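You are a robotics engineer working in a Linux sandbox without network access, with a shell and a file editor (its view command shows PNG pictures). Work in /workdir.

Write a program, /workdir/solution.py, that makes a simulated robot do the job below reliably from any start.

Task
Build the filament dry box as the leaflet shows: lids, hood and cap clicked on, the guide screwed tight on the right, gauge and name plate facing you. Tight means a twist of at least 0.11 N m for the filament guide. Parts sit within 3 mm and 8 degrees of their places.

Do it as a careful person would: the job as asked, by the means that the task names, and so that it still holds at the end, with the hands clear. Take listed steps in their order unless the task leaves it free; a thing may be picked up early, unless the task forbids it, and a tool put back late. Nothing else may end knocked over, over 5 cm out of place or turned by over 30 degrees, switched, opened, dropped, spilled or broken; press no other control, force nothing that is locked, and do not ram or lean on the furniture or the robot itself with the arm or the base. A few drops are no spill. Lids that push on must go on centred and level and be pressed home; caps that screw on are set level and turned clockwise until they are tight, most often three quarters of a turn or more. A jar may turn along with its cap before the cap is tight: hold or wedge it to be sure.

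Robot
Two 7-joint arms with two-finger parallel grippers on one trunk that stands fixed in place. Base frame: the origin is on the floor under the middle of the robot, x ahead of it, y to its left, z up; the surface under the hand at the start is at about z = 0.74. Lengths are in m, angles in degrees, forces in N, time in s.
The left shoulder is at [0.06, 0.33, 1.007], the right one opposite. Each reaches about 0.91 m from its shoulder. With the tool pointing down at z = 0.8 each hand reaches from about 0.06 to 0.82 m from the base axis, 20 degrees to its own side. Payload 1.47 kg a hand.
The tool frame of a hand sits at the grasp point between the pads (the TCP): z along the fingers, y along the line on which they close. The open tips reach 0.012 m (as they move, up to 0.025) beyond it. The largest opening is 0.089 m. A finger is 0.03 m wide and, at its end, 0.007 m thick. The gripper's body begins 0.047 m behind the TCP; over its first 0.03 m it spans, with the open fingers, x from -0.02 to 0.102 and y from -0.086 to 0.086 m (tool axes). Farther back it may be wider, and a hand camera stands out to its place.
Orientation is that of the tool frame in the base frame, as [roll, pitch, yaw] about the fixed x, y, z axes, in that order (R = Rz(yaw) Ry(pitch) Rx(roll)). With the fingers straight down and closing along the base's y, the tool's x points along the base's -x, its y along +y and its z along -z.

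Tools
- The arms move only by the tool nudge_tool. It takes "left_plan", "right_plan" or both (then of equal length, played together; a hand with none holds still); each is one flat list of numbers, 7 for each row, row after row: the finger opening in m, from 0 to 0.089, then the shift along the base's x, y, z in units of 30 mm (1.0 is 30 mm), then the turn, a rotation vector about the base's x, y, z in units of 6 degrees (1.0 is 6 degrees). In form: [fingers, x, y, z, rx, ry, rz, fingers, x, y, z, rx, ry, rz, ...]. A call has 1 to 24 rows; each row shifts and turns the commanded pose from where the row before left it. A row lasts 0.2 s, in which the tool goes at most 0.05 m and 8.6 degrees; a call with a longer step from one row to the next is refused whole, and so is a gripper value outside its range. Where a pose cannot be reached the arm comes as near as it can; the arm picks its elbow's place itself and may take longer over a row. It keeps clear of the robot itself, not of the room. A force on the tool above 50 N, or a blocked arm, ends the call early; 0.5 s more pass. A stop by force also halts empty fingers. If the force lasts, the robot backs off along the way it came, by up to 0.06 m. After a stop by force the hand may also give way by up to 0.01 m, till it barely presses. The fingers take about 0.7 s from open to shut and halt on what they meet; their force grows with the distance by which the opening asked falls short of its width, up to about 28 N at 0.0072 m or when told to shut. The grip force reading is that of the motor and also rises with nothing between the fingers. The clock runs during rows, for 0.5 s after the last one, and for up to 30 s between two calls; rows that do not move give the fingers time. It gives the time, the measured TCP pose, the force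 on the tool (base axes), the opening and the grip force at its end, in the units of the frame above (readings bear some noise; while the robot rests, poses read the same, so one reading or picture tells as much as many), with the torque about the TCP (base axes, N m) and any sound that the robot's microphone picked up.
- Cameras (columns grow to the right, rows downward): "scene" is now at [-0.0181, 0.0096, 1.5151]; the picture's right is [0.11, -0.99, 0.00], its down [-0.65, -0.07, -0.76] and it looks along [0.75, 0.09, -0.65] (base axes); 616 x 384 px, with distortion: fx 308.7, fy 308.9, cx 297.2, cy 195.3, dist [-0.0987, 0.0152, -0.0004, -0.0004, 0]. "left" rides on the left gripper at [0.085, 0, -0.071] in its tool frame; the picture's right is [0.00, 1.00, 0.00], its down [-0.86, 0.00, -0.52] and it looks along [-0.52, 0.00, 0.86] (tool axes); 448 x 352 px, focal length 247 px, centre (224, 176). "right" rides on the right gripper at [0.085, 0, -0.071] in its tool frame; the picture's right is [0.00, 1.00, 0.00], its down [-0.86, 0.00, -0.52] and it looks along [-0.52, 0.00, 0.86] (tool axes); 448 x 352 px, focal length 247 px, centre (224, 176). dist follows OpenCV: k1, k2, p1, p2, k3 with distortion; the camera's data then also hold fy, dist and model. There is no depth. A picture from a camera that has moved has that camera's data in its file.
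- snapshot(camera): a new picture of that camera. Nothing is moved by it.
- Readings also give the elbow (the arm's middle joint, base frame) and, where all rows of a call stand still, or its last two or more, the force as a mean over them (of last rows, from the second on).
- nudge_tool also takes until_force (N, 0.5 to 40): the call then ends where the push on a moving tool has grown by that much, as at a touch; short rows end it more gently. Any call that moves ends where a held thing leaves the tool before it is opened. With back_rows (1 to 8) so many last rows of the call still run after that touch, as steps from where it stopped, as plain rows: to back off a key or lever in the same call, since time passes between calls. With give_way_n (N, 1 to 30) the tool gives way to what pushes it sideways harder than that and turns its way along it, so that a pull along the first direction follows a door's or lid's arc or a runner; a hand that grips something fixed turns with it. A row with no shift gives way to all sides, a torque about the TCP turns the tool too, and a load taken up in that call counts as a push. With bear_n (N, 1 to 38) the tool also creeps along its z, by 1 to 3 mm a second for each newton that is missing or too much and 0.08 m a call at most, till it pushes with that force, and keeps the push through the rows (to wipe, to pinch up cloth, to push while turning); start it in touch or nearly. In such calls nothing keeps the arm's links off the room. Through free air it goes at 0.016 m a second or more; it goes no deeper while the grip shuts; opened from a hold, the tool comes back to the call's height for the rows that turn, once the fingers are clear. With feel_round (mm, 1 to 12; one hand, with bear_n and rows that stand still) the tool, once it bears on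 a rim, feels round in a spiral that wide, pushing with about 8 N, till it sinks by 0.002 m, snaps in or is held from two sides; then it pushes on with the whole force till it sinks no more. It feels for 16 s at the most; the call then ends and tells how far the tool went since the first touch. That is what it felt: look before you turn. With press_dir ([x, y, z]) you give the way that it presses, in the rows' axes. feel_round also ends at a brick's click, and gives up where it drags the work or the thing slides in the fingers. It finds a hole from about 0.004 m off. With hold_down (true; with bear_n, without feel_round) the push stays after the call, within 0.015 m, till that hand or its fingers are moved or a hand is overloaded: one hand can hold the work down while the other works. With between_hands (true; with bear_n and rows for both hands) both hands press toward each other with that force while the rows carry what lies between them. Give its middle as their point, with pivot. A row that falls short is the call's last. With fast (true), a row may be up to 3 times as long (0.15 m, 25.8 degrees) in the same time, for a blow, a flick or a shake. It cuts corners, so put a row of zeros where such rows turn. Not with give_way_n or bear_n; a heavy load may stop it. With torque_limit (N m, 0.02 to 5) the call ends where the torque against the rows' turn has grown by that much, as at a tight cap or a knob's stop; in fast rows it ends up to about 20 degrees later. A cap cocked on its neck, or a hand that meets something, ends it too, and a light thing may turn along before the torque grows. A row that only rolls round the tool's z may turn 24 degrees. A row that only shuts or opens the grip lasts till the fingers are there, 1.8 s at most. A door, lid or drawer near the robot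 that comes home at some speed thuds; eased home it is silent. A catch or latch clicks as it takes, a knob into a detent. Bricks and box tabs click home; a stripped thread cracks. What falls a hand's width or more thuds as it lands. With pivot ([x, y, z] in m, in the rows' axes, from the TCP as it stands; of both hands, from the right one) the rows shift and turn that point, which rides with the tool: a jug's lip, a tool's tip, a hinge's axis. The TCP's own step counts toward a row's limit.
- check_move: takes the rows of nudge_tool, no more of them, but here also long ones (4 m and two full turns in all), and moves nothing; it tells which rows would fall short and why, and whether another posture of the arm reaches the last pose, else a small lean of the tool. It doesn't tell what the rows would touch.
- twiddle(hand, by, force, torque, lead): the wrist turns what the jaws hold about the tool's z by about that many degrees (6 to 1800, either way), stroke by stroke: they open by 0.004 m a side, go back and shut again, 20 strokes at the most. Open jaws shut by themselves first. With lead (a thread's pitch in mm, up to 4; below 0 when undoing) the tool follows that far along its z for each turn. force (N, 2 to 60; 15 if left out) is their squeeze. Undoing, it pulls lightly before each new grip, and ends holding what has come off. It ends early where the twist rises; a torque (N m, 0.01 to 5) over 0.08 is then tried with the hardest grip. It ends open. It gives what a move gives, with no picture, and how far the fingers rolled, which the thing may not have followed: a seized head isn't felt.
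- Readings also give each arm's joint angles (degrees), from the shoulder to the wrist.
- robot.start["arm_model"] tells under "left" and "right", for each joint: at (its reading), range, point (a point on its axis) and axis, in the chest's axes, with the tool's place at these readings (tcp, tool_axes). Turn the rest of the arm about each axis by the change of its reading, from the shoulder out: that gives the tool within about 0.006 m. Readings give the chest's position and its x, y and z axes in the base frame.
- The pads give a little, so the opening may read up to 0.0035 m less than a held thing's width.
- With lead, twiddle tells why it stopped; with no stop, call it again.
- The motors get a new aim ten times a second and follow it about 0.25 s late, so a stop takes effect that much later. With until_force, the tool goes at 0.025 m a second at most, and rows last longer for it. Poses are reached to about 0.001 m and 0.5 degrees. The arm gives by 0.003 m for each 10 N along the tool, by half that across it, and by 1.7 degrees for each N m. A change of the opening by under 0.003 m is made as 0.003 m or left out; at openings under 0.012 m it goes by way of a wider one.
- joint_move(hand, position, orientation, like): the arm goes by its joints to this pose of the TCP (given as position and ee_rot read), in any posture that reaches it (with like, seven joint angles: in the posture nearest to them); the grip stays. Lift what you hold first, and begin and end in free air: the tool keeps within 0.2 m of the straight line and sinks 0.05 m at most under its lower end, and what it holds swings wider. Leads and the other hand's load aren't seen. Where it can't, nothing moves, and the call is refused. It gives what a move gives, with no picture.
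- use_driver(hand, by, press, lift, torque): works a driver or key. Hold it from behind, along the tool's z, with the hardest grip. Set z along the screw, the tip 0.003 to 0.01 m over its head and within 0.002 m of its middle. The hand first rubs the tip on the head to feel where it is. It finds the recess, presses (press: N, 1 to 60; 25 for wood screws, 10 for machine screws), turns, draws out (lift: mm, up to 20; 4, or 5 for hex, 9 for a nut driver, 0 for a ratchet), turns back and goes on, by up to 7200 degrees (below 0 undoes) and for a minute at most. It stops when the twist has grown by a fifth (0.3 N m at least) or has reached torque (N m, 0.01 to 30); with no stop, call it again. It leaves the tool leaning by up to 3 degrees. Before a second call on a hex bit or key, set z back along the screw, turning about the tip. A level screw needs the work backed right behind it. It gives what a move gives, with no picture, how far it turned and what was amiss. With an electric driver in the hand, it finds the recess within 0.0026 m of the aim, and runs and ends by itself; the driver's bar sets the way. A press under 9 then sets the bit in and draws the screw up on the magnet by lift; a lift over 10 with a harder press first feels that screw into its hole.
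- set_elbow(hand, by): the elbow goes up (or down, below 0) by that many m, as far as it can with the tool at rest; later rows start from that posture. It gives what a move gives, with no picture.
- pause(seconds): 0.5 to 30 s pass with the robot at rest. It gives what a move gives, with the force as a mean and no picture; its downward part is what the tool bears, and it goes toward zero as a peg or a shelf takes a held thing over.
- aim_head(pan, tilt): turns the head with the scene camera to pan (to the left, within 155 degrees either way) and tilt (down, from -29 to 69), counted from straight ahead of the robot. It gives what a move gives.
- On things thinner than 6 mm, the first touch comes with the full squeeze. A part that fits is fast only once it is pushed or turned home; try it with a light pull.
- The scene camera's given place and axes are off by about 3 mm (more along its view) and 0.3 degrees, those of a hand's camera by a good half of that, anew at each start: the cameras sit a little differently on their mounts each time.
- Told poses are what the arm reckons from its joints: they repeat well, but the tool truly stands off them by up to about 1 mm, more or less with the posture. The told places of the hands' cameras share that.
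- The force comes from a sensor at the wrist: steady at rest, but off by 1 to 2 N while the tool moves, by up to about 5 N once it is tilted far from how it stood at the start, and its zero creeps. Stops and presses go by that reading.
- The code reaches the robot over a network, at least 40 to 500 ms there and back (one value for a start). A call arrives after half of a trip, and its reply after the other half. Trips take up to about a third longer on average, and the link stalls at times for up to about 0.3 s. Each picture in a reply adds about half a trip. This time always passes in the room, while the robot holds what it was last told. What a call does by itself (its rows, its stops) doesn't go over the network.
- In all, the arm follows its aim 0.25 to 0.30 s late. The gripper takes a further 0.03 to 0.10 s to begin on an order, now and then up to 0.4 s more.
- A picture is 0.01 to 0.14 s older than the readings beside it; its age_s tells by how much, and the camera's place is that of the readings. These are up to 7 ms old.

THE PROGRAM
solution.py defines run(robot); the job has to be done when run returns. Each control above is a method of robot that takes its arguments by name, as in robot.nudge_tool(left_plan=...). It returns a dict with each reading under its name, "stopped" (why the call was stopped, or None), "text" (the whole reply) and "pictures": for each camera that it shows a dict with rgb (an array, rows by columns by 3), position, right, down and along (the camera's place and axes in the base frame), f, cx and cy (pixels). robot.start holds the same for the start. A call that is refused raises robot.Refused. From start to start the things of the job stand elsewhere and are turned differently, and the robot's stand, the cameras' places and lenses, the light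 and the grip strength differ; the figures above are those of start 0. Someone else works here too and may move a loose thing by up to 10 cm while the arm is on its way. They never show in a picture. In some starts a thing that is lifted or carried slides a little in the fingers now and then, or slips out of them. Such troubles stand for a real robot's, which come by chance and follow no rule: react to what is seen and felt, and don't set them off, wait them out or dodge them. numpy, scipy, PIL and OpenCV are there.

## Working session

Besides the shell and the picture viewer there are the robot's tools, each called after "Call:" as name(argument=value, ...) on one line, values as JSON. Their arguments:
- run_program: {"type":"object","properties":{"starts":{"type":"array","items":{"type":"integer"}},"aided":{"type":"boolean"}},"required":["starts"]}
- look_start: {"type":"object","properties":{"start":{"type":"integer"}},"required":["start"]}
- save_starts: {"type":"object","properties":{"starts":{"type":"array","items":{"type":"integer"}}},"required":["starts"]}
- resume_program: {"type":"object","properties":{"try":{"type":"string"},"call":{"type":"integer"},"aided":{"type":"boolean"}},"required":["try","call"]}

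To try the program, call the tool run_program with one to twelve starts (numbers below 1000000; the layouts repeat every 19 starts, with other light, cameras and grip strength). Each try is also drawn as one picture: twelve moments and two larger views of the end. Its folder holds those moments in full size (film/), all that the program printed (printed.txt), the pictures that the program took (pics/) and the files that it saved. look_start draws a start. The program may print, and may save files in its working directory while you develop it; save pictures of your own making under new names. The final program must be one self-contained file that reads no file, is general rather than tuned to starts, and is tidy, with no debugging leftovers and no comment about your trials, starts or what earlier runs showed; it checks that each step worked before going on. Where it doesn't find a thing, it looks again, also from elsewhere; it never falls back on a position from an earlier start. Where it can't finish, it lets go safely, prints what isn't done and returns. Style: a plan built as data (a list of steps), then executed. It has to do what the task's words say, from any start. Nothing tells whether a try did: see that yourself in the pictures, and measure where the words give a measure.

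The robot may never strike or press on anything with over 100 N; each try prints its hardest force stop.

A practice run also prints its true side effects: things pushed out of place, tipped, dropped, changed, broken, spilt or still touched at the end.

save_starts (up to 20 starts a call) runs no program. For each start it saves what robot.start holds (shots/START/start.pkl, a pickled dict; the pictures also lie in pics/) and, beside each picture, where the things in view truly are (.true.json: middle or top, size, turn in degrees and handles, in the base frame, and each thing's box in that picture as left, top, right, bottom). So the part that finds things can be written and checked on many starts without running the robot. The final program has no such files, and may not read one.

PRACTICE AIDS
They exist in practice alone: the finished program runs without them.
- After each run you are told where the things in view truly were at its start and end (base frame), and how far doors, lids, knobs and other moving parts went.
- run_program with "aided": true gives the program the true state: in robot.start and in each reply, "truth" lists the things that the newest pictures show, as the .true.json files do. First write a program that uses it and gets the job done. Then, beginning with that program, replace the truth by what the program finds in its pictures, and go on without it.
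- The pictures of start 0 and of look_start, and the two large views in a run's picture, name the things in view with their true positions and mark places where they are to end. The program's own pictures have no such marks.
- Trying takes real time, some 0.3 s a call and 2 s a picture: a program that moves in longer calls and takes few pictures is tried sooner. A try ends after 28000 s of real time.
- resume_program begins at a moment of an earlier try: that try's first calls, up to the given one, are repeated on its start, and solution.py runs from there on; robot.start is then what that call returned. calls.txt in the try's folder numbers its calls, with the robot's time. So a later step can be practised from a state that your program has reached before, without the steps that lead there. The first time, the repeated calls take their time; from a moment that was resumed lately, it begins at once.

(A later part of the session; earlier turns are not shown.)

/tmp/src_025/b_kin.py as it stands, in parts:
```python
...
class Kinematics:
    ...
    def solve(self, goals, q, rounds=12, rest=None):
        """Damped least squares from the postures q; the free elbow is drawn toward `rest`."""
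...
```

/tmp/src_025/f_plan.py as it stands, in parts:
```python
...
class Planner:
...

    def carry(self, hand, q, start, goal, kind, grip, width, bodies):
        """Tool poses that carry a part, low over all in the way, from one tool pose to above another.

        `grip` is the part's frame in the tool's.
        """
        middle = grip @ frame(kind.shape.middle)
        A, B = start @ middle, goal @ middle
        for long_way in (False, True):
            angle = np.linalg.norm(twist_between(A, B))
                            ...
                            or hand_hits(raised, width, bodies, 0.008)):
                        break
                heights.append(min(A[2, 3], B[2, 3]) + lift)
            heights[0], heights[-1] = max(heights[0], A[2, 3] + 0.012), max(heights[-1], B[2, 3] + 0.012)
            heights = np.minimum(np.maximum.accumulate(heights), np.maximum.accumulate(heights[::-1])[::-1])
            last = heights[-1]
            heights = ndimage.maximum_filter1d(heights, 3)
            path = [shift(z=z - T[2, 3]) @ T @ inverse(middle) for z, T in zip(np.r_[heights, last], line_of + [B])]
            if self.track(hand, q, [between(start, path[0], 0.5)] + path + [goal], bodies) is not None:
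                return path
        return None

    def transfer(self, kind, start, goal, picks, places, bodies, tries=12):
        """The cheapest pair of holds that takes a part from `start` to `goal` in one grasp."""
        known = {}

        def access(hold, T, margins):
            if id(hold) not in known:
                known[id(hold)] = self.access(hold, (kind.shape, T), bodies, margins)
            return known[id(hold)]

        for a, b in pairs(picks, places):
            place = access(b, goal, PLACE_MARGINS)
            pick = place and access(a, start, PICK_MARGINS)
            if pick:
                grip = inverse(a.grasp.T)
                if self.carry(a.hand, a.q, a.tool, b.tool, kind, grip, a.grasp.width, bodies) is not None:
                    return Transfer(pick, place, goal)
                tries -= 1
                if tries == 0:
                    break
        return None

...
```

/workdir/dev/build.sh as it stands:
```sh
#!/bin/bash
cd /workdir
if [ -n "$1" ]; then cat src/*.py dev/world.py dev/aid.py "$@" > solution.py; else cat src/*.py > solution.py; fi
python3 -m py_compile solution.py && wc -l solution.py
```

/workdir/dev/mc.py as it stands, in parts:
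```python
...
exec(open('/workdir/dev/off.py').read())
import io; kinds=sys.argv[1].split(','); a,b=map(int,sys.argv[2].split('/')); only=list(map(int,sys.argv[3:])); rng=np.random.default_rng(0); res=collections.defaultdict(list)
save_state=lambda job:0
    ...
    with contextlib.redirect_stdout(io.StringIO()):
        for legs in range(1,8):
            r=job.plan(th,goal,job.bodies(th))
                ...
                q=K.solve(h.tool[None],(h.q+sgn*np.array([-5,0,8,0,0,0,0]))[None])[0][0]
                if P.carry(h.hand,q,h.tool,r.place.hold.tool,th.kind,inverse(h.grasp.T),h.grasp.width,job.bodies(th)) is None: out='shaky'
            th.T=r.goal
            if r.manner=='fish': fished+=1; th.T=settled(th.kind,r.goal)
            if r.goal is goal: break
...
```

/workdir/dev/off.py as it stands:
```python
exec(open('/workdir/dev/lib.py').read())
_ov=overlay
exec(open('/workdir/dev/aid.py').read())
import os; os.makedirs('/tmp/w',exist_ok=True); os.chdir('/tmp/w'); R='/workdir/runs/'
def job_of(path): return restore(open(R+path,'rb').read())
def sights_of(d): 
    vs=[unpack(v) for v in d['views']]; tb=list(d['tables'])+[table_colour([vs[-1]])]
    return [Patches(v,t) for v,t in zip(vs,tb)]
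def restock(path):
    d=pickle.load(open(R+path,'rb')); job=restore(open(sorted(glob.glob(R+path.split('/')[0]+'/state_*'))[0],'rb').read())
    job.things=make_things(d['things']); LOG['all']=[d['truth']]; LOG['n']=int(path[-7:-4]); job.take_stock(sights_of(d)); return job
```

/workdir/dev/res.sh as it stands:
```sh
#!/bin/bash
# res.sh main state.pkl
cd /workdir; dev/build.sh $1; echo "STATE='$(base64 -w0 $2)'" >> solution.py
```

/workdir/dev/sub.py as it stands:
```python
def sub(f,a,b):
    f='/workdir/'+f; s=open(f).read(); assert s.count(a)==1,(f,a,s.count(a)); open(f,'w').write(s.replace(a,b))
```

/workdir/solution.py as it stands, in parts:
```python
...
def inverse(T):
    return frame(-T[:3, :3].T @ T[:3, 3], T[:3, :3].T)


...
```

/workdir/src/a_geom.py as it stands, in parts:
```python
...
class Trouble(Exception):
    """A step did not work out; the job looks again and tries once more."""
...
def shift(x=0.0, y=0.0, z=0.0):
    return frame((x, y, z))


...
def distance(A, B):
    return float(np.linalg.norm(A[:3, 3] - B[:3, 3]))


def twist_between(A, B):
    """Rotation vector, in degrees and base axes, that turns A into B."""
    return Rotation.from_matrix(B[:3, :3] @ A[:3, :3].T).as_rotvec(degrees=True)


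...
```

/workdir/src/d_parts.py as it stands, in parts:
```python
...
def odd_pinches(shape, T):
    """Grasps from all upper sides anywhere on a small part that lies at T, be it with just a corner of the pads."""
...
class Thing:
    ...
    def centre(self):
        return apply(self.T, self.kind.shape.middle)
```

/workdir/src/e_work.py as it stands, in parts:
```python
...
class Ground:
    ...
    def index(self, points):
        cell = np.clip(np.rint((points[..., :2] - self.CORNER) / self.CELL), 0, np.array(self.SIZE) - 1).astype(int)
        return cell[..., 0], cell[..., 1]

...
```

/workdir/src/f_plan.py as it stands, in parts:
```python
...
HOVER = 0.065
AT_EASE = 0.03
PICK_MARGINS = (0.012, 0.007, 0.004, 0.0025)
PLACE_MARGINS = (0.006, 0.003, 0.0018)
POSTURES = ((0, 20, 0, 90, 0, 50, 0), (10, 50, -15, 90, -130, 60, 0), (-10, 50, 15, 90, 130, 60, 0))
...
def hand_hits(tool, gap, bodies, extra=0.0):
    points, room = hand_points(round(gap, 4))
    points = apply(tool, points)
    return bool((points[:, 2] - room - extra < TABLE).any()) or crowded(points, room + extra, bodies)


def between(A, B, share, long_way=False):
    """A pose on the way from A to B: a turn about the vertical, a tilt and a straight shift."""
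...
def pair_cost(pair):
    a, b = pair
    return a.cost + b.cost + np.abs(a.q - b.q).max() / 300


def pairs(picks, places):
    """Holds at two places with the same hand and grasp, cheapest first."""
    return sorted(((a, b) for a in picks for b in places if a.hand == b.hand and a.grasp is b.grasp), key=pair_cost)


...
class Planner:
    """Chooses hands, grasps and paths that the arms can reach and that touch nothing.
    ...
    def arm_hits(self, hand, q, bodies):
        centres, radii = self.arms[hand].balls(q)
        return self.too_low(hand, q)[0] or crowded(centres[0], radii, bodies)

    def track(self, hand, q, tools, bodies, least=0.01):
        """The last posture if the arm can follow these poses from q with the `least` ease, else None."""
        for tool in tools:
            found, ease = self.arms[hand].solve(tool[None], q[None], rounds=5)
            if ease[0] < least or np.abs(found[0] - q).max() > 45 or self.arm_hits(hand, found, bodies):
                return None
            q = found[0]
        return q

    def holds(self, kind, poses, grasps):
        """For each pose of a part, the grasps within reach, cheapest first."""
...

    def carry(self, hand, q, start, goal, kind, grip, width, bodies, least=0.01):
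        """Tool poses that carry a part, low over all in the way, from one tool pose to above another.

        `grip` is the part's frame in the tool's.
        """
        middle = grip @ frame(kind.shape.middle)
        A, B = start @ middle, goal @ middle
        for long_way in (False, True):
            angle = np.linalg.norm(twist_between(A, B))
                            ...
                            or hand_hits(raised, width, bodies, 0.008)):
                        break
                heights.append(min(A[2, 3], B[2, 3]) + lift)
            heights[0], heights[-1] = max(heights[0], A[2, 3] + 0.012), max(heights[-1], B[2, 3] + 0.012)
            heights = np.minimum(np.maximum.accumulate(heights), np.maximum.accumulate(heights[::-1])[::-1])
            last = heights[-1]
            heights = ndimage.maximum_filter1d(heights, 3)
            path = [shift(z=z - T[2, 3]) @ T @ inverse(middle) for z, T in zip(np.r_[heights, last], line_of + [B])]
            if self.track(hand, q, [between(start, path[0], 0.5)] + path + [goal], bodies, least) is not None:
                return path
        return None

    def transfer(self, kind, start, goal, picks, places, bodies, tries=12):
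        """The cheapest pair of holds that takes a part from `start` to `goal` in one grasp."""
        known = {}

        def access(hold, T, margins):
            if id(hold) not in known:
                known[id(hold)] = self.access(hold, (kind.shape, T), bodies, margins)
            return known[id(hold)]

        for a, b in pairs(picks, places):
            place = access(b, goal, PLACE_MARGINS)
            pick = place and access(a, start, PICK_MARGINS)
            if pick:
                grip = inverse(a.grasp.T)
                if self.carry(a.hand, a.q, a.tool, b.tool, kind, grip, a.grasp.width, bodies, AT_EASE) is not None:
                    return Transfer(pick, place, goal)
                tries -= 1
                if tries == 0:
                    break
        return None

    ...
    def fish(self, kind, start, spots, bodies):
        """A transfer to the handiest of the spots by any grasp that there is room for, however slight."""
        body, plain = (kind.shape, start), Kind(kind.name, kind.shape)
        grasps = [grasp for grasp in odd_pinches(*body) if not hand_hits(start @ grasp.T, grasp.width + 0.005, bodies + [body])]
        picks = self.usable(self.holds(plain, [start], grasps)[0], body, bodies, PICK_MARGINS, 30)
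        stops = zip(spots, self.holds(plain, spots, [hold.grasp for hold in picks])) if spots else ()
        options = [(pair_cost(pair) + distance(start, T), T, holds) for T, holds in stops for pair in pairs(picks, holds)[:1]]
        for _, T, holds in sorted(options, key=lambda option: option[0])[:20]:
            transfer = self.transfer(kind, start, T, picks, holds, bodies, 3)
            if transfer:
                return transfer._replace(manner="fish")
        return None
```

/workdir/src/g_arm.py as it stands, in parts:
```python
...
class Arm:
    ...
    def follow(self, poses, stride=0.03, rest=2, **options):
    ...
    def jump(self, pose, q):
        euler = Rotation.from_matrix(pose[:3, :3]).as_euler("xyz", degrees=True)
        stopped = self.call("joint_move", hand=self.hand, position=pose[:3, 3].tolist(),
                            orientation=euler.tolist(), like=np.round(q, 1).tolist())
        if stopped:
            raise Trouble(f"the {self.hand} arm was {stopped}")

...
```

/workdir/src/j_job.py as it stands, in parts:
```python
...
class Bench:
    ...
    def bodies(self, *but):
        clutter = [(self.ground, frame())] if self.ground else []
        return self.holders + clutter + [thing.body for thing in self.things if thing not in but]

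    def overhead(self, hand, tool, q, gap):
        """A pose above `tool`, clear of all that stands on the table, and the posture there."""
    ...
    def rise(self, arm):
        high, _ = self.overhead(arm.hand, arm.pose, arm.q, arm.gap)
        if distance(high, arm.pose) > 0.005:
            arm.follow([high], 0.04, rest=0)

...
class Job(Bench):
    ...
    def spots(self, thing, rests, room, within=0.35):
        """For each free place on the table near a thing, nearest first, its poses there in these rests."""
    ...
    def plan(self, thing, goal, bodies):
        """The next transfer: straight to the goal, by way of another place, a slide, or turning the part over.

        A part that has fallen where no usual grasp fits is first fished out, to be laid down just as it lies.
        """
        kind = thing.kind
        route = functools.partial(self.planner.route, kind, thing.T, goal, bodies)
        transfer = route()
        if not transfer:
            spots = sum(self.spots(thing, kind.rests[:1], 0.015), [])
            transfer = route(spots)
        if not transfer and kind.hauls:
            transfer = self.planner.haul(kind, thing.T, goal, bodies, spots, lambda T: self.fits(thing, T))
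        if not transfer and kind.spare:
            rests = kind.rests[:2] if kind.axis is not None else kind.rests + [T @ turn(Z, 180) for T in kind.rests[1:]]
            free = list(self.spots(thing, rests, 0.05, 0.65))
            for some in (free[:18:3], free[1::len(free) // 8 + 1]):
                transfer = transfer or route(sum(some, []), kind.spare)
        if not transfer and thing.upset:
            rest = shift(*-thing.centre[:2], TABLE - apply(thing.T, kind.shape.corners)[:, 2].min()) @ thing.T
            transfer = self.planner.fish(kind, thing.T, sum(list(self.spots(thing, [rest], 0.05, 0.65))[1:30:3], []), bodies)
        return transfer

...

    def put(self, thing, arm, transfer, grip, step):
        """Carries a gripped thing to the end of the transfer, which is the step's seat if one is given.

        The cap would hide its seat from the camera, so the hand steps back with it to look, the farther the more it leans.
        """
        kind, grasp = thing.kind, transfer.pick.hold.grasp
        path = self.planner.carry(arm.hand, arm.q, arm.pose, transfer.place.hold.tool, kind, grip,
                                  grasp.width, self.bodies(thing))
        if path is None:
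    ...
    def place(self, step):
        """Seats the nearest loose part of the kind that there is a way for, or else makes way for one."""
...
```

```bash
cd /workdir; cat > /tmp/d.py <<'E'
src=open('/workdir/dev/mc.py').read()
src=src.replace("is None: out='shaky'","is None: out='shaky'; print('SH',n,legs,h.q.round(),q.round(),r.place.hold.q.round(),WHY[-2:],file=sys.stderr)")
src=src.replace("            th.T=r.goal\n","            th.T=r.goal; print(n,legs,r.manner,th.centre.round(3).tolist(),file=sys.stderr)\n")
src=src.replace("import io;","""WHY=[]
def track(self, hand, q, tools, bodies, least=0.01):
    for k,tool in enumerate(tools):
        found, ease = self.arms[hand].solve(tool[None], q[None], rounds=5)
        if ease[0] < least or np.abs(found[0] - q).max() > 45 or self.arm_hits(hand, found, bodies):
            WHY.append((k,len(tools),round(float(ease[0]),3),int(np.abs(found[0] - q).max()),bool(self.arm_hits(hand, found, bodies)),found[0].round().tolist())); return None
        q = found[0]
    return q
Planner.track=track
import io;""")
src=src.replace("range(1,8)","range(1,5)")
exec(src)
E
export OMP_NUM_THREADS=1
(timeout 560 python3 /tmp/d.py all 0/2 60 66 86 108 118 > /tmp/a.txt 2>&1 &
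timeout 560 python3 /tmp/d.py all 1/2 15 95 107 > /tmp/b.txt 2>&1; wait); cat /tmp/a.txt /tmp/b.txt | cut -c1-400
```

```text
60 1 fish [0.8, 0.1, 0.755]
60 2 carry [0.6, 0.42, 0.755]
SH 60 3 [-27.  38.   8.  99.  27.  57.  52.] [-31.  39.  13.  99.  24.  56.  54.] [-16.  46.   3. 142. -13. -67.  -4.] [(12, 19, 0.0, 52, False, [15.0, 24.0, -29.0, 122.0, -115.0, -2.0, 132.0]), (13, 35, 0.0, 5, False, [11.0, 33.0, -22.0, 103.0, 16.0, 52.0, 171.0])]
60 3 carry [0.6, 0.4, 0.76]
60 4 carry [0.636, 0.028, 0.77]
60 pot shaky fished 1 leg 4 [-33. 174.  15.] tilt 90
66 1 fish [0.55, 0.3, 0.757]
66 2 carry [0.56, 0.283, 0.755]
SH 66 3 [ 19.  38.  -5.  97. -19.  68. -35.] [ 24.  39. -11.  97. -16.  67. -37.] [ 15.  45.   0. 148.  -0. -74.  -0.] [(1, 2, 0.0, 25, False, [34.0, 86.0, -41.0, 26.0, 1.0, 121.0, 131.0]), (10, 17, 0.0, 45, False, [-44.0, 34.0, 66.0, 136.0, 75.0, -20.0, -100.0])]
66 3 carry [0.55, 0.2, 0.76]
66 4 carry [0.782, -0.026, 0.77]
66 pot shaky fished 1 leg 4 [-33.  -4.  27.] tilt 84
86 1 carry [0.5, 0.395, 0.755]
SH 86 2 [ 13.  19.  -8. 131. -43.  42. -49.] [ 19.  20. -14. 131. -41.  41. -50.] [ 12.  42.   1. 128.  -2. -49.  -0.] [(13, 19, 0.0, 38, False, [-28.0, 32.0, 46.0, 116.0, 102.0, -6.0, -129.0]), (11, 36, 0.0, 5, False, [-13.0, 18.0, 13.0, 127.0, -7.0, 34.0, -171.0])]
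86 2 carry [0.682, 0.177, 0.79]
86 lid shaky fished 0 leg 2 [-174.  350.    6.] tilt 178
SH 108 1 [ 24.  50.  -4. 124.  17. -54.   1.] [ 20.  50.   1. 124.  18. -55.  -3.] [ -6.  26.  11. 121.  42.  39.  59.] [(4, 20, 0.028, 48, False, [44.0, 37.0, -15.0, 106.0, 107.0, -23.0, -66.0]), (27, 34, 0.0, 4, False, [-66.0, 79.0, 84.0, 124.0, -85.0, 61.0, -171.0])]
108 1 carry [0.55, 0.195, 0.755]
108 2 carry [0.689, 0.127, 0.79]
108 lid shaky fished 0 leg 2 [-34. 139.   6.] tilt 179
118 1 carry [0.6, -0.416, 0.757]
SH 118 2 [-27.  38.   8.  99.  27.  57.  52.] [-31.  39.  13.  99.  24.  56.  54.] [-16.  46.   3. 141. -13. -66.  -4.] [(12, 19, 0.0, 52, False, [17.0, 25.0, -31.0, 122.0, -113.0, -3.0, 130.0]), (13, 35, 0.0, 5, False, [11.0, 32.0, -22.0, 104.0, 15.0, 52.0, 171.0])]
118 2 carry [0.6, -0.4, 0.756]
118 3 carry [0.783, -0.173, 0.766]
118 gauge shaky fished 0 leg 3 [ -33. -131.   16.] tilt 180
pot 2 inside 1 {'shaky': 2} legs 4.0 cpu 30.7
lid 2 inside 0 {'shaky': 2} legs 2.0 cpu 5.2
gauge 1 inside 0 {'shaky': 1} legs 3.0 cpu 7.8
15 1 fish [0.8, 0.25, 0.758]
15 2 fish [0.8, 0.3, 0.754]
15 3 fish [0.8, 0.35, 0.754]
15 4 fish [0.8, 0.4, 0.754]
15 roller LOOP fished 4 leg 4 [-87.  26.  18.] tilt 80
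95 1 carry [0.447, 0.245, 0.755]
SH 95 2 [ 31.  10.  -5. 144. -54.  37. -46.] [ 25.  10.   1. 144. -55.  38. -45.] [ -8.  44.  11. 124. -31. -45.   0.] [(18, 19, 0.0, 3, False, [-12.0, 32.0, 23.0, 114.0, 148.0, 23.0, -171.0]), (9, 35, 0.0, 11, False, [1.0, 10.0, 12.0, 140.0, -6.0, 24.0, -171.0])]
95 2 carry [0.682, 0.177, 0.79]
95 lid shaky fished 0 leg 2 [-36. 142.   6.] tilt 179
107 1 fish [0.5, 0.3, 0.746]
SH 107 2 [ -7.  47.   1. 158. -17. -83.  -9.] [ -2.  47.  -4. 157. -17. -84.  -5.] [ 24.  22.  -7. 126. -36.  48. -44.] [(14, 19, 0.0, 5, False, [36.0, 48.0, -33.0, 88.0, -171.0, -56.0, 106.0]), (22, 35, 0.0, 8, False, [-4.0, 33.0, 11.0, 102.0, 171.0, -45.0, 9.0])]
107 2 carry [0.5, 0.305, 0.755]
107 3 carry [0.731, 0.126, 0.79]
107 lid shaky fished 1 leg 3 [-25. 126.   6.] tilt 179
roller 1 inside 0 {'LOOP': 1} legs 4.0 cpu 25.4
lid 2 inside 0 {'shaky': 2} legs 2.5 cpu 18.7
```

```bash
cd /workdir; cat > /tmp/e2.py <<'E'
exec(open('/workdir/dev/sub.py').read())
sub('src/f_plan.py','''    def carry(self, hand, q, start, goal, kind, grip, width, bodies, least=0.01):''','''    def carry(self, hand, q, start, goal, kind, grip, width, bodies):''')
sub('src/f_plan.py','''path + [goal], bodies, least) is not None:''','''path + [goal], bodies) is not None:''')
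sub('src/f_plan.py','''grip, a.grasp.width, bodies, AT_EASE) is not None:''','''grip, a.grasp.width, bodies) is not None:''')
sub('src/f_plan.py','''AT_EASE = 0.03
''','''AT_EASE = 0.03
HANDY_X = 0.58
''')
sub('src/f_plan.py','''        grasps = [grasp for grasp in odd_pinches(*body) if not hand_hits(start @ grasp.T, grasp.width + 0.005, bodies + [body])]
''','''        grasps = [g for g in odd_pinches(*body) if not hand_hits(start @ g.T, g.width + 0.005, bodies + [body])]
''')
sub('src/f_plan.py','''        options = [(pair_cost(pair) + distance(start, T), T, holds) for T, holds in stops for pair in pairs(picks, holds)[:1]]
''','''        options = [(pair_cost(pair) + distance(start, T) + 6 * abs(T[0, 3] - HANDY_X), T, holds)
                   for T, holds in stops for pair in pairs(picks, holds)[:1]]
''')
sub('src/j_job.py','''            transfer = self.planner.fish(kind, thing.T, sum(list(self.spots(thing, [rest], 0.05, 0.65))[1:30:3], []), bodies)
''','''            free = list(self.spots(thing, [rest], 0.05, 0.65))
            transfer = self.planner.fish(kind, thing.T, sum(free[1:45:3], []), bodies)
''')
sub('src/j_job.py','''    def put(self, thing, arm, transfer, grip, step):''','''    def carry(self, thing, arm, hold, grip):
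        """Carries a gripped thing to above a hold. Where the wrist cannot follow, a small one goes high over by the joints."""
        def path():
            return self.planner.carry(arm.hand, arm.q, arm.pose, hold.tool, thing.kind, grip,
                                      hold.grasp.width, self.bodies(thing))

        poses = path()
        if poses is None and not thing.kind.large:
            thing.T = shift(z=-1) @ thing.T
            arm.follow([shift(z=0.04) @ arm.pose], 0.015)
            self.rise(arm)
            arm.jump(*self.overhead(arm.hand, hold.tool, hold.q, hold.grasp.width))
            poses = path()
        if poses is None:
            raise Trouble(f"no free way for the {thing.kind.name}")
        arm.follow(poses, 0.025, rest=3)

    def put(self, thing, arm, transfer, grip, step):''')
E
grep -n "def put\b" -A10 src/j_job.py | head -20
```

```text
347:    def put(self, thing, arm, transfer, grip, step):
348-        """Carries a gripped thing to the end of the transfer, which is the step's seat if one is given.
349-
350-        The cap would hide its seat from the camera, so the hand steps back with it to look, the farther the more it leans.
351-        """
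352-        kind, grasp = thing.kind, transfer.pick.hold.grasp
353-        path = self.planner.carry(arm.hand, arm.q, arm.pose, transfer.place.hold.tool, kind, grip,
354-                                  grasp.width, self.bodies(thing))
355-        if path is None:
356-            raise Trouble(f"no free way for the {kind.name}")
357-        arm.follow(path, 0.025, rest=3)
```

```bash
cd /workdir; python3 - <<'E'
s=open('/tmp/e2.py').read()
s=s.replace("""            thing.T = shift(z=-1) @ thing.T
            arm.follow([shift(z=0.04) @ arm.pose], 0.015)
            self.rise(arm)
            arm.jump(*self.overhead(arm.hand, hold.tool, hold.q, hold.grasp.width))
""","""            high, q = self.overhead(arm.hand, hold.tool, hold.q, hold.grasp.width, thing)
            arm.follow([shift(z=0.02) @ arm.pose], 0.01, rest=0)
            self.rise(arm, thing)
            arm.jump(high, q)
""")
s=s.replace("Where the wrist cannot follow, a small one goes high over by the joints.","If the wrist cannot follow, a small one goes over by the joints.")
s+='''
sub('src/j_job.py',"""        path = self.planner.carry(arm.hand, arm.q, arm.pose, transfer.place.hold.tool, kind, grip,
                                  grasp.width, self.bodies(thing))
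        if path is None:
            raise Trouble(f"no free way for the {kind.name}")
        arm.follow(path, 0.025, rest=3)
""","""        self.carry(thing, arm, transfer.place.hold, grip)
""")
sub('src/j_job.py',"def overhead(self, hand, tool, q, gap):","def overhead(self, hand, tool, q, gap, *held):")
sub('src/j_job.py',"""            found = self.planner.track(hand, q, path, self.bodies())
            if found is not None and not any(hand_hits(T, gap, self.bodies()) for T in path):""","""            found = self.planner.track(hand, q, path, self.bodies(*held))
            if found is not None and not any(hand_hits(T, gap, self.bodies(*held)) for T in path):""")
sub('src/j_job.py',"""    def rise(self, arm):
        high, _ = self.overhead(arm.hand, arm.pose, arm.q, arm.gap)""","""    def rise(self, arm, *held):
        high, _ = self.overhead(arm.hand, arm.pose, arm.q, arm.gap, *held)""")
'''
exec(s)
E
dev/build.sh >/dev/null; awk 'length>125{print FILENAME": "FNR}' src/*.py; cp dev/clean_v4.py solution.py
python3 - <<'E'
s=open('/workdir/dev/mc.py').read()
s=s.replace("is None: out='shaky'","""is None:
                    try:
                        P_=r.place.hold; hi,q2=job.overhead(h.hand,P_.tool,P_.q,h.grasp.width,th); job.overhead(h.hand,h.tool,q,h.grasp.width,th)
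                        if P.carry(h.hand,q2,hi,P_.tool,th.kind,inverse(h.grasp.T),h.grasp.width,job.bodies(th)) is None: out='shaky'
                    except Trouble: out='shaky2'""")
open('/workdir/dev/mc.py','w').write(s)
E
export OMP_NUM_THREADS=1
L="2 4 7 14 15 18 24 29 31 32 33 34 37 41 46 50 54 56 58 60 62 63 66 71 77 84 96 98 99 101 107 109 113 116 120 122 135 155 158 159 161 162 163 164 165 168 169 170 171 174 175 176 181 182 183 185 186 189 191 193 194 208 213 217 40 47 86 95 108 118 126 127 129 144 173 215"
(python3 dev/mc.py all 0/2 $L > /tmp/a.txt 2>&1 &
python3 dev/mc.py all 1/2 $L > /tmp/b.txt 2>&1; wait); cat /tmp/a.txt /tmp/b.txt
```

```text
58 pot NONE fished 0 leg 1 [-35. 152.  15.] tilt 90
84 lid NONE fished 0 leg 1 [-40. 133.   5.] tilt 0
98 lid NONE fished 0 leg 1 [-30.  -0.  15.] tilt 0
118 gauge shaky fished 0 leg 3 [ -33. -131.   16.] tilt 180
120 gauge NONE fished 0 leg 1 [-10. -73.  25.] tilt 90
208 cap NONE fished 0 leg 1 [  17. -139.    9.] tilt 90
roller 7 inside 2 {'ok': 7} legs 2.0 cpu 10.6
pot 9 inside 3 {'ok': 8, 'NONE': 1} legs 3.0 cpu 15.3
lid 5 inside 2 {'NONE': 2, 'ok': 3} legs 1.6 cpu 12.9
gauge 6 inside 3 {'ok': 4, 'shaky': 1, 'NONE': 1} legs 2.8 cpu 14.3
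name plate 9 inside 5 {'ok': 9} legs 3.2 cpu 16.2
guide 1 inside 0 {'ok': 1} legs 2.0 cpu 19.2
cap 1 inside 0 {'NONE': 1} legs 1.0 cpu 3.7
77 pot NONE fished 0 leg 1 [-0.  0. 25.] tilt 90
99 lid NONE fished 0 leg 1 [ -0. -55.  25.] tilt 90
109 lid NONE fished 0 leg 1 [ 0.  4. 15.] tilt 180
129 gauge shaky fished 0 leg 3 [-33. -92.  25.] tilt 90
215 cap shaky fished 0 leg 2 [-156. -161.    8.] tilt 180
roller 6 inside 3 {'ok': 6} legs 2.0 cpu 13.4
pot 5 inside 3 {'ok': 4, 'NONE': 1} legs 2.8 cpu 14.7
lid 6 inside 3 {'ok': 4, 'NONE': 2} legs 2.0 cpu 11.0
gauge 3 inside 2 {'ok': 2, 'shaky': 1} legs 3.0 cpu 13.1
name plate 15 inside 3 {'ok': 15} legs 3.0 cpu 17.1
cap 3 inside 0 {'ok': 2, 'shaky': 1} legs 2.0 cpu 10.6
```

```bash
cd /workdir; python3 - <<'E'
s=open('/tmp/d.py').read()
s=s.replace('''src=src.replace("is None: out='shaky'","is None: out='shaky'; print('SH',n,legs,h.q.round(),q.round(),r.place.hold.q.round(),WHY[-2:],file=sys.stderr)")''',
'''src=src.replace("is None: out='shaky'","is None: out='shaky'; print('SH',n,legs,hi[:3,3].round(3).tolist(),P_.tool[:3,3].round(3).tolist(),twist_between(hi,P_.tool),q2.round(),P_.q.round(),WHY[-1:],file=sys.stderr)")''')
open('/tmp/d.py','w').write(s)
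E
export OMP_NUM_THREADS=1
(timeout 560 python3 /tmp/d.py all 0/2 118 > /tmp/a.txt 2>&1 &
timeout 560 python3 /tmp/d.py all 1/2 129 215 > /tmp/b.txt 2>&1; wait); cat /tmp/a.txt /tmp/b.txt | grep SH | cut -c1-400
```

```text
SH 118 2 [0.586, -0.4, 1.022] [0.586, -0.4, 0.767] [0. 0. 0.] [-23.  -6.   1. 146. -47. -26.  33.] [-16.  46.   3. 141. -13. -66.  -4.] [(3, 17, 0.11, 51, False, [-27.0, 43.0, 14.0, 143.0, -11.0, -63.0, -12.0])]
SH 129 2 [0.58, -0.438, 0.98] [0.58, -0.438, 0.767] [0. 0. 0.] [ 26.   6. -17. 142.  61. -37. -32.] [ 13.  47. -10. 139.  30. -60.  10.] [(3, 15, 0.097, 50, False, [19.0, 44.0, -17.0, 141.0, 29.0, -57.0, 14.0])]
SH 215 1 [0.537, -0.108, 1.042] [0.537, -0.108, 0.767] [0. 0. 0.] [ 20. -10.  -6. 147. -44. -20.  32.] [ 19.  45.   2. 142.  -8. -68.  -3.] [(3, 18, 0.113, 56, False, [1.0, 44.0, 22.0, 145.0, -4.0, -65.0, -18.0])]
```

```bash
cd /workdir; python3 - <<'E'
import re
s=open('src/j_job.py').read()
a=s.index('        def path():'); b=s.index('    def put(self')
s=s[:a]+'''        width = hold.grasp.width
        path = self.planner.carry(arm.hand, arm.q, arm.pose, hold.tool, thing.kind, grip, width, self.bodies(thing))
        if path is None and thing.kind.large:
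            raise Trouble(f"no free way for the {thing.kind.name}")
        if path is None:
            high, q = self.overhead(arm.hand, hold.tool, hold.q, width, thing)
            arm.follow([shift(z=0.02) @ arm.pose], 0.01, rest=0)
            self.rise(arm, thing)
            arm.jump(high, q)
            path = [between(hold.tool, high, 0.3), shift(z=0.035) @ hold.tool]
        arm.follow(path, 0.025, rest=3)

'''+s[b:]
open('src/j_job.py','w').write(s)
E
awk 'length>125{print FILENAME": "FNR}' src/*.py
grep -n "" runs/051_start190/calls.txt | sed -n 55,72p | cut -c1-170; cat dev/none.py; ls runs/052_start190 | head -30; ls dev
```

```text
55:55 119.8 s nudge_tool
56:56 120.0 s snapshot
57:57 122.6 s nudge_tool
58:58 122.8 s snapshot
59:59 125.9 s nudge_tool
60:60 126.1 s snapshot
61:61 128.4 s joint_move
62:62 130.1 s nudge_tool
63:63 130.2 s snapshot
64:64 133.1 s nudge_tool
65:65 133.3 s snapshot
66:66 135.9 s joint_move
67:67 136.1 s snapshot
68:68 169.0 s joint_move
69:69 171.9 s nudge_tool
70:70 172.1 s snapshot
71:71 177.7 s nudge_tool
72:72 177.9 s snapshot

034_locate_roll.jpg
034_locate_roll.pkl
037_locate_roll.jpg
037_locate_roll.pkl
042_held_roll.jpg
042_held_roll.pkl
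042_locate_foot.jpg
042_locate_foot.pkl
049_locate_foot.jpg
049_locate_foot.pkl
049_locate_roll.jpg
049_locate_roll.pkl
052_locate_roll.jpg
052_locate_roll.pkl
055_locate_roll.jpg
055_locate_roll.pkl
059_held_roll.jpg
059_held_roll.pkl
059_locate_foot.jpg
059_locate_foot.pkl
066_locate_foot.jpg
066_locate_foot.pkl
066_locate_roll.jpg
066_locate_roll.pkl
069_locate_pot.jpg
069_locate_pot.pkl
072_locate_pot.jpg
072_locate_pot.pkl
076_held_pot.jpg
076_held_pot.pkl
aid.py
base0.py
base1.py
build.sh
cam.py
clean_v1.py
clean_v2.py
clean_v3.py
clean_v4.py
colstats.py
cp.py
drops.py
fitcap.py
fitfoot.py
fithood.py
fitparts.py
fitspool.py
lib.py
m_end.py
m_flip.py
m_hood.py
m_pop.py
m_press.py
m_screw.py
m_skip.py
main1.py
main2.py
main3.py
main4.py
mc.py
mc2.py
none.py
odd.py
off.py
ov.py
replay.py
res.sh
sheet.py
show.sh
sub.py
summ.py
t168.py
testfind.py
testheld.py
testhood.py
testplan.py
truecam.py
world.py
```

```bash
cd /workdir; dev/res.sh dev/none.py runs/052_start190/state_031.pkl; echo "RESURVEY=True; STATE_N=67" >> solution.py; cat dev/summ.py | head -30
```

```text
2313 solution.py
import sys,re,glob,os
for d in sorted(glob.glob(f'/workdir/runs/{sys.argv[1]}*'),key=lambda d:int(d.split('start')[1].split('_')[0])):
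    if not os.path.exists(d+'/log.txt'): continue
    L=open(d+'/log.txt').read().split('\n'); out=[]; step=''; n=0; t=0; snaps=0; downs=[]
    for l in L:
        m=re.match(r'\s+#(\d+)',l)
        if m: n=int(m[1])
        m=re.search(r' t(\d+) p ',l)
        if m: t=m[1]
        if l.startswith('=='): step=' '.join(l.split()[1:3])
        if 'HEARD' in l:
            h=l.split('HEARD')[1].split(' q ')[0].strip()
            snaps+='snap' in h
            if h=='snap' and step.startswith('click'): pass
            else: out.append(f'#{n} [{step}] heard {h}')
        if '!!' in l and not step.startswith('click'): out.append(f'#{n} [{step}] '+l.split('!!')[1].split(' q ')[0][:70])
        if 'looking again' in l: out.append(f'#{n} [{step}] '+l.split(';')[0][:100])
        if l.startswith('LEFT') and l!='LEFT []': out.append(l[:60])
        if 'Error' in l or 'Traceback' in l: out.append(l[:150])
        if 'UNSEATED' in l or 'MISSING' in l: out.append(f'#{n} '+l.split('unsure')[1])
        if ' NONE ' in l or ' examine ' in l or 'SLID' in l: out.append(re.sub(r'\s+',' ',l)[1:110])
        if ' down left' in l and abs(float(l.split()[-1]))>2.5: out.append(f'[{step}]'+l)
        m=re.match(r' #\d+ (held|locate|found) (.*?) (moved|m0).*err \[(.*?)\] tilt (\d+)/(\d+)(?: yaw (\S+))?',l)
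        if m:
            e=[float(x) for x in m[4].split()]; lim=6.6 if m[1]=='found' else 3.6
            s=re.search(r's(\d\.\d+)/',l); tl=abs(int(m[5])-int(m[6])); tl=min(tl,abs(180-int(m[5])-int(m[6]))) if m[2] in('roller','spool') else tl
            if (max(map(abs,e))>lim and (not s or float(s[1])>.2)) or tl>5 or (m[7] and abs(float(m[7]))>4 and not(m[1]!='held' and abs(float(m[7]))>172 and m[2][0] in 'gnf')): out.append('ERR'+re.sub(r'\s+',' ',l)[:135])
    s=int(d.split('start')[1].split('_')[0])
    print(f"{os.path.basename(d)} L{s%19} calls {n} t {t} snaps {snaps}")
    for o in out[:int(os.environ.get('N',14))]: print('    ',o)
```

Call:
resume_program(try="051_start190", call=67, aided=true)

```text
start 190: the program ran to its end; ended at 1158 s after 377 calls; force stops 0; side effects: none; picture: runs/054_start190/film.png
truly, at the start (base frame, m): spool roller middle [0.478, 0.131, 0.763], turned -95.0 degrees; spool roller middle [0.473, 0.061, 0.763], turned -95.0 degrees; silica gel pot middle [0.621, 0.263, 0.76], turned 141.0 degrees; silica gel pot middle [0.621, 0.355, 0.76], turned 167.0 degrees; silica gel pot middle [0.776, -0.013, 0.76], turned 50.0 degrees; humidity gauge middle [0.479, -0.017, 0.756], turned 158.0 degrees; name plate middle [0.471, -0.158, 0.752], turned 4.0 degrees; sample spool middle [0.73, 0.197, 0.806], turned -74.0 degrees; gel pot lid middle [0.514, 0.253, 0.745], turned -49.0 degrees; gel pot lid middle [0.514, 0.312, 0.745], turned -88.0 degrees; gel pot lid middle [0.484, 0.386, 0.745], turned -168.0 degrees; clear hood middle [0.72, -0.271, 0.789], turned 43.0 degrees; filament guide middle [0.47, -0.269, 0.755], turned -162.0 degrees; dust cap middle [0.521, -0.264, 0.748], turned -90.0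 degrees; roller holder middle [0.476, 0.097, 0.751], turned -95.0 degrees; spool holder middle [0.73, 0.197, 0.753], turned -74.0 degrees
truly, at the end (base frame, m): spool roller middle [0.66, -0.034, 0.767], turned -90.0 degrees; spool roller middle [0.66, 0.034, 0.767], turned -90.0 degrees; silica gel pot middle [0.682, 0.077, 0.77], turned 141.0 degrees; silica gel pot middle [0.682, -0.077, 0.77], turned 137.0 degrees; silica gel pot middle [0.868, 0.152, 0.755], turned 31.0 degrees; humidity gauge middle [0.479, -0.017, 0.756], turned 158.0 degrees; name plate middle [0.471, -0.158, 0.752], turned 4.0 degrees; sample spool middle [0.73, 0.197, 0.806], turned -74.0 degrees; gel pot lid middle [0.514, 0.253, 0.745], turned -49.0 degrees; gel pot lid middle [0.514, 0.312, 0.745], turned -88.0 degrees; gel pot lid middle [0.484, 0.386, 0.745], turned -168.0 degrees; clear hood middle [0.72, -0.271, 0.789], turned 43.0 degrees; filament guide middle [0.47, -0.269, 0.755], turned -162.0 degrees; dust cap middle [0.521, -0.264, 0.748], turned -90.0 degrees
LEFT 16
```

```bash
cd /workdir; cp dev/clean_v4.py solution.py; N=40 python3 dev/summ.py 054; grep -E "plan |^==|looking|down left|result" runs/054_start190/log.txt | cut -c1-190 | head -50
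```

```text
054_start190 L0 calls 444 t 1158 snaps 0
     ERR #92 found roller m0 [645.9 50.6 770.6] err [-1.1 -0.4 3.6] tilt 84/95 yaw 86.4
     ERR #92 found lid m0 [515.3 311.1 744.6] err [ 1.3 -0.9 -0.4] tilt 0/15
     #93 examine roller
     ERR #107 found roller m0 [647.5 50.6 767.3] err [ 0.5 -0.4 0.3] tilt 84/96 yaw 86.7
     ERR #112 locate roller moved [ 0.4 -1. 0. ] [0. 0. 0.1] s0.53/1.00 L0.64 err [ 0.9 -1.4 0.3] tilt 84/96 yaw 86.8 
     ERR #115 locate roller moved [-1.3 1.6 0. ] [-0. -0. 0.] s0.53/1.00 L0.67 err [-0.4 0.3 0.3] tilt 84/96 yaw 86.8 
     ERR #120 held roller moved [ 0.5 -1.1 -0.6] [-0.1 -0. 0.4] s0.47/0.92 L0.67 err [ 0.2 -1.3 -1.1] tilt 83/96 yaw 85.2 
     #126 examine roller
     #153 held roller moved [ 0.2 -0. 1. ] [-0. -6. 0.1] s0.66/0.59 L0.61 err [ 1. -0.1 1.9] tilt 97/96 yaw 19.8 S
     ERR #153 held roller moved [ 0.2 -0. 1. ] [-0. -6. 0.1] s0.66/0.59 L0.61 err [ 1. -0.1 1.9] tilt 97/96 yaw 19.8 SLID
     #191 [place pot] stopped in row 8 (right hand): the held thing left the tool; the comma
     #191 [place pot] the right arm was stopped in row 8 (right hand): the held thing left the tool
     #221  [] MISSING pot
     #266 [place pot] no pot is to be seen
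     ERR #296 found guide m0 [ 469.2 -267.6 754.2] err [-0.8 1.4 -0.8] tilt 0/10
     #297 examine pot
     #305 plan pot NONE cpu 5 [867.4 151.2 755. ]
     #305 plan pot NONE cpu 6 [867.4 151.2 755. ]
     #305 plan pot NONE cpu 6 [867.4 151.2 755. ]
     #305 plan pot NONE cpu 6 [867.4 151.2 755. ]
     #305 [place pot] no way to bring the pot to its place
     ERR #333 found lid m0 [515.3 310.5 746.3] err [ 1.3 -1.5 1.3] tilt 0/15
     ERR #333 found cap m0 [ 521.3 -263. 747.6] err [ 0.3 1. -0.4] tilt 0/95
     #334 plan pot NONE cpu 5 [867.4 151.2 755. ]
     #334 plan pot NONE cpu 5 [867.4 151.2 755. ]
     #334 plan pot NONE cpu 5 [867.4 151.2 755. ]
     #334 plan pot NONE cpu 5 [867.4 151.2 755. ]
     #334 [place pot] no way to bring the pot to its place
     ERR #361 found gauge m0 [477.8 -16.5 757. ] err [-1.2 0.5 1. ] tilt 0/90 yaw -179.3
     #362 plan pot NONE cpu 5 [867.4 151.2 755. ]
     #362 plan pot NONE cpu 5 [867.4 151.2 755. ]
     #362 plan pot NONE cpu 5 [867.4 151.2 755. ]
     #362 plan pot NONE cpu 5 [867.4 151.2 755. ]
     #362 [place pot] no way to bring the pot to its place
     #390 plan pot NONE cpu 5 [867.4 151.2 755. ]
     #390 plan pot NONE cpu 4 [867.4 151.2 755. ]
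     #390 plan pot NONE cpu 5 [867.4 151.2 755. ]
     #390 plan pot NONE cpu 5 [867.4 151.2 755. ]
     #390 [place pot] no way to bring the pot to its place
     ERR #415 found lid m0 [514.4 310.8 744.9] err [ 0.4 -1.2 -0.1] tilt 0/9
== place roller 93 205.1 cpu 63
 #107 plan roller r20 fish w68 c1.0 lean 60/60 open 0.089/0.080 q [ 19  54   8 107 -22 -40   8] to [ 600.  -500.   756.8] VIA tilt 6 cpu 17
 #112 plan roller r20 fish w68 c1.0 lean 60/60 open 0.089/0.080 q [ 19  54   8 107 -23 -40   8] to [ 600.  -450.   756.8] VIA tilt 6 cpu 17
 #124 down left -0.3
 #141 plan roller r13 carry w20 c0.8 lean 25/25 open 0.044/0.032 q [  5  35 -11 103 -23  51 121] to [659.5  32.3 767. ]  cpu 2
 #145 plan roller r13 carry w20 c0.8 lean 25/25 open 0.044/0.032 q [  5  35 -11 103 -23  51 121] to [659.5  32.3 767. ]  cpu 2
 #160 down left 1.4
 #163 result roller [ 0.3 34.1 27. ] (0, 34, 27)
== place roller 164 395.9 cpu 116
 #164 plan roller r2 carry w20 c0.0 lean 15/15 open 0.044/0.032 q [ 58  38  -9 100 -13  35  66] to [659.7 -33.7 767. ]  cpu 0
 #168 plan roller r2 carry w20 c0.0 lean 15/15 open 0.044/0.032 q [ 58  38  -9 100 -13  35  66] to [659.7 -33.7 767. ]  cpu 0
 #179 down left -0.8
 #182 result roller [  1.3 -33.6  27. ] (0, -34, 27)
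== place pot 183 429.3 cpu 118
 #183 plan pot r4 carry w30 c0.2 lean 30/30 open 0.054/0.036 q [ 21  56   3  75   3  19 -11] to [681.8  76.9 750. ]  cpu 0
 #185 plan pot r4 carry w30 c0.2 lean 30/30 open 0.054/0.036 q [ 21  56   3  74   3  20 -10] to [681.8  76.9 750. ]  cpu 0
the right arm was stopped in row 8 (right hand): the held thing left the tool; the commanded pose is now the measured one; looking again
== place pot 222 522.6 cpu 189
 #222 plan pot l2 carry w30 c0.0 lean 15/15 open 0.054/0.042 q [ 10  25  -2 122  -3  18  10] to [681.6  74.9 750. ]  cpu 0
 #225 plan pot l2 carry w30 c0.0 lean 15/15 open 0.054/0.042 q [  9  25  -2 122  -3  18  10] to [681.6  74.9 750. ]  cpu 0
 #240 down left 1.0
 #243 result pot [21.9 77.3 10. ] (22, 77, 10)
== place pot 244 560.7 cpu 191
 #244 plan pot l2 carry w30 c0.0 lean 15/15 open 0.054/0.036 q [ -3  25   1 123   1  18  -4] to [680.8 -77.9 750. ]  cpu 0
 #246 plan pot l2 carry w30 c0.0 lean 15/15 open 0.054/0.036 q [ -3  25   1 123   1  17  -4] to [680.8 -77.9 750. ]  cpu 0
 #262 down left 0.9
 #265 result pot [ 22.2 -77.   10. ] (22, -77, 10)
== place pot 266 600.5 cpu 194
no pot is to be seen; looking again
== place pot 297 677.0 cpu 268
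 #305 plan pot NONE cpu 5 [867.4 151.2 755. ]
 #305 plan pot NONE cpu 6 [867.4 151.2 755. ]
 #305 plan pot NONE cpu 6 [867.4 151.2 755. ]
 #305 plan pot NONE cpu 6 [867.4 151.2 755. ]
no way to bring the pot to its place; looking again
== place pot 334 795.1 cpu 353
 #334 plan pot NONE cpu 5 [867.4 151.2 755. ]
 #334 plan pot NONE cpu 5 [867.4 151.2 755. ]
 #334 plan pot NONE cpu 5 [867.4 151.2 755. ]
 #334 plan pot NONE cpu 5 [867.4 151.2 755. ]
no way to bring the pot to its place; looking again
== place pot 362 887.0 cpu 437
 #362 plan pot NONE cpu 5 [867.4 151.2 755. ]
 #362 plan pot NONE cpu 5 [867.4 151.2 755. ]
 #362 plan pot NONE cpu 5 [867.4 151.2 755. ]
 #362 plan pot NONE cpu 5 [867.4 151.2 755. ]
no way to bring the pot to its place; looking again
== place pot 390 977.8 cpu 509
 #390 plan pot NONE cpu 5 [867.4 151.2 755. ]
 #390 plan pot NONE cpu 4 [867.4 151.2 755. ]
```

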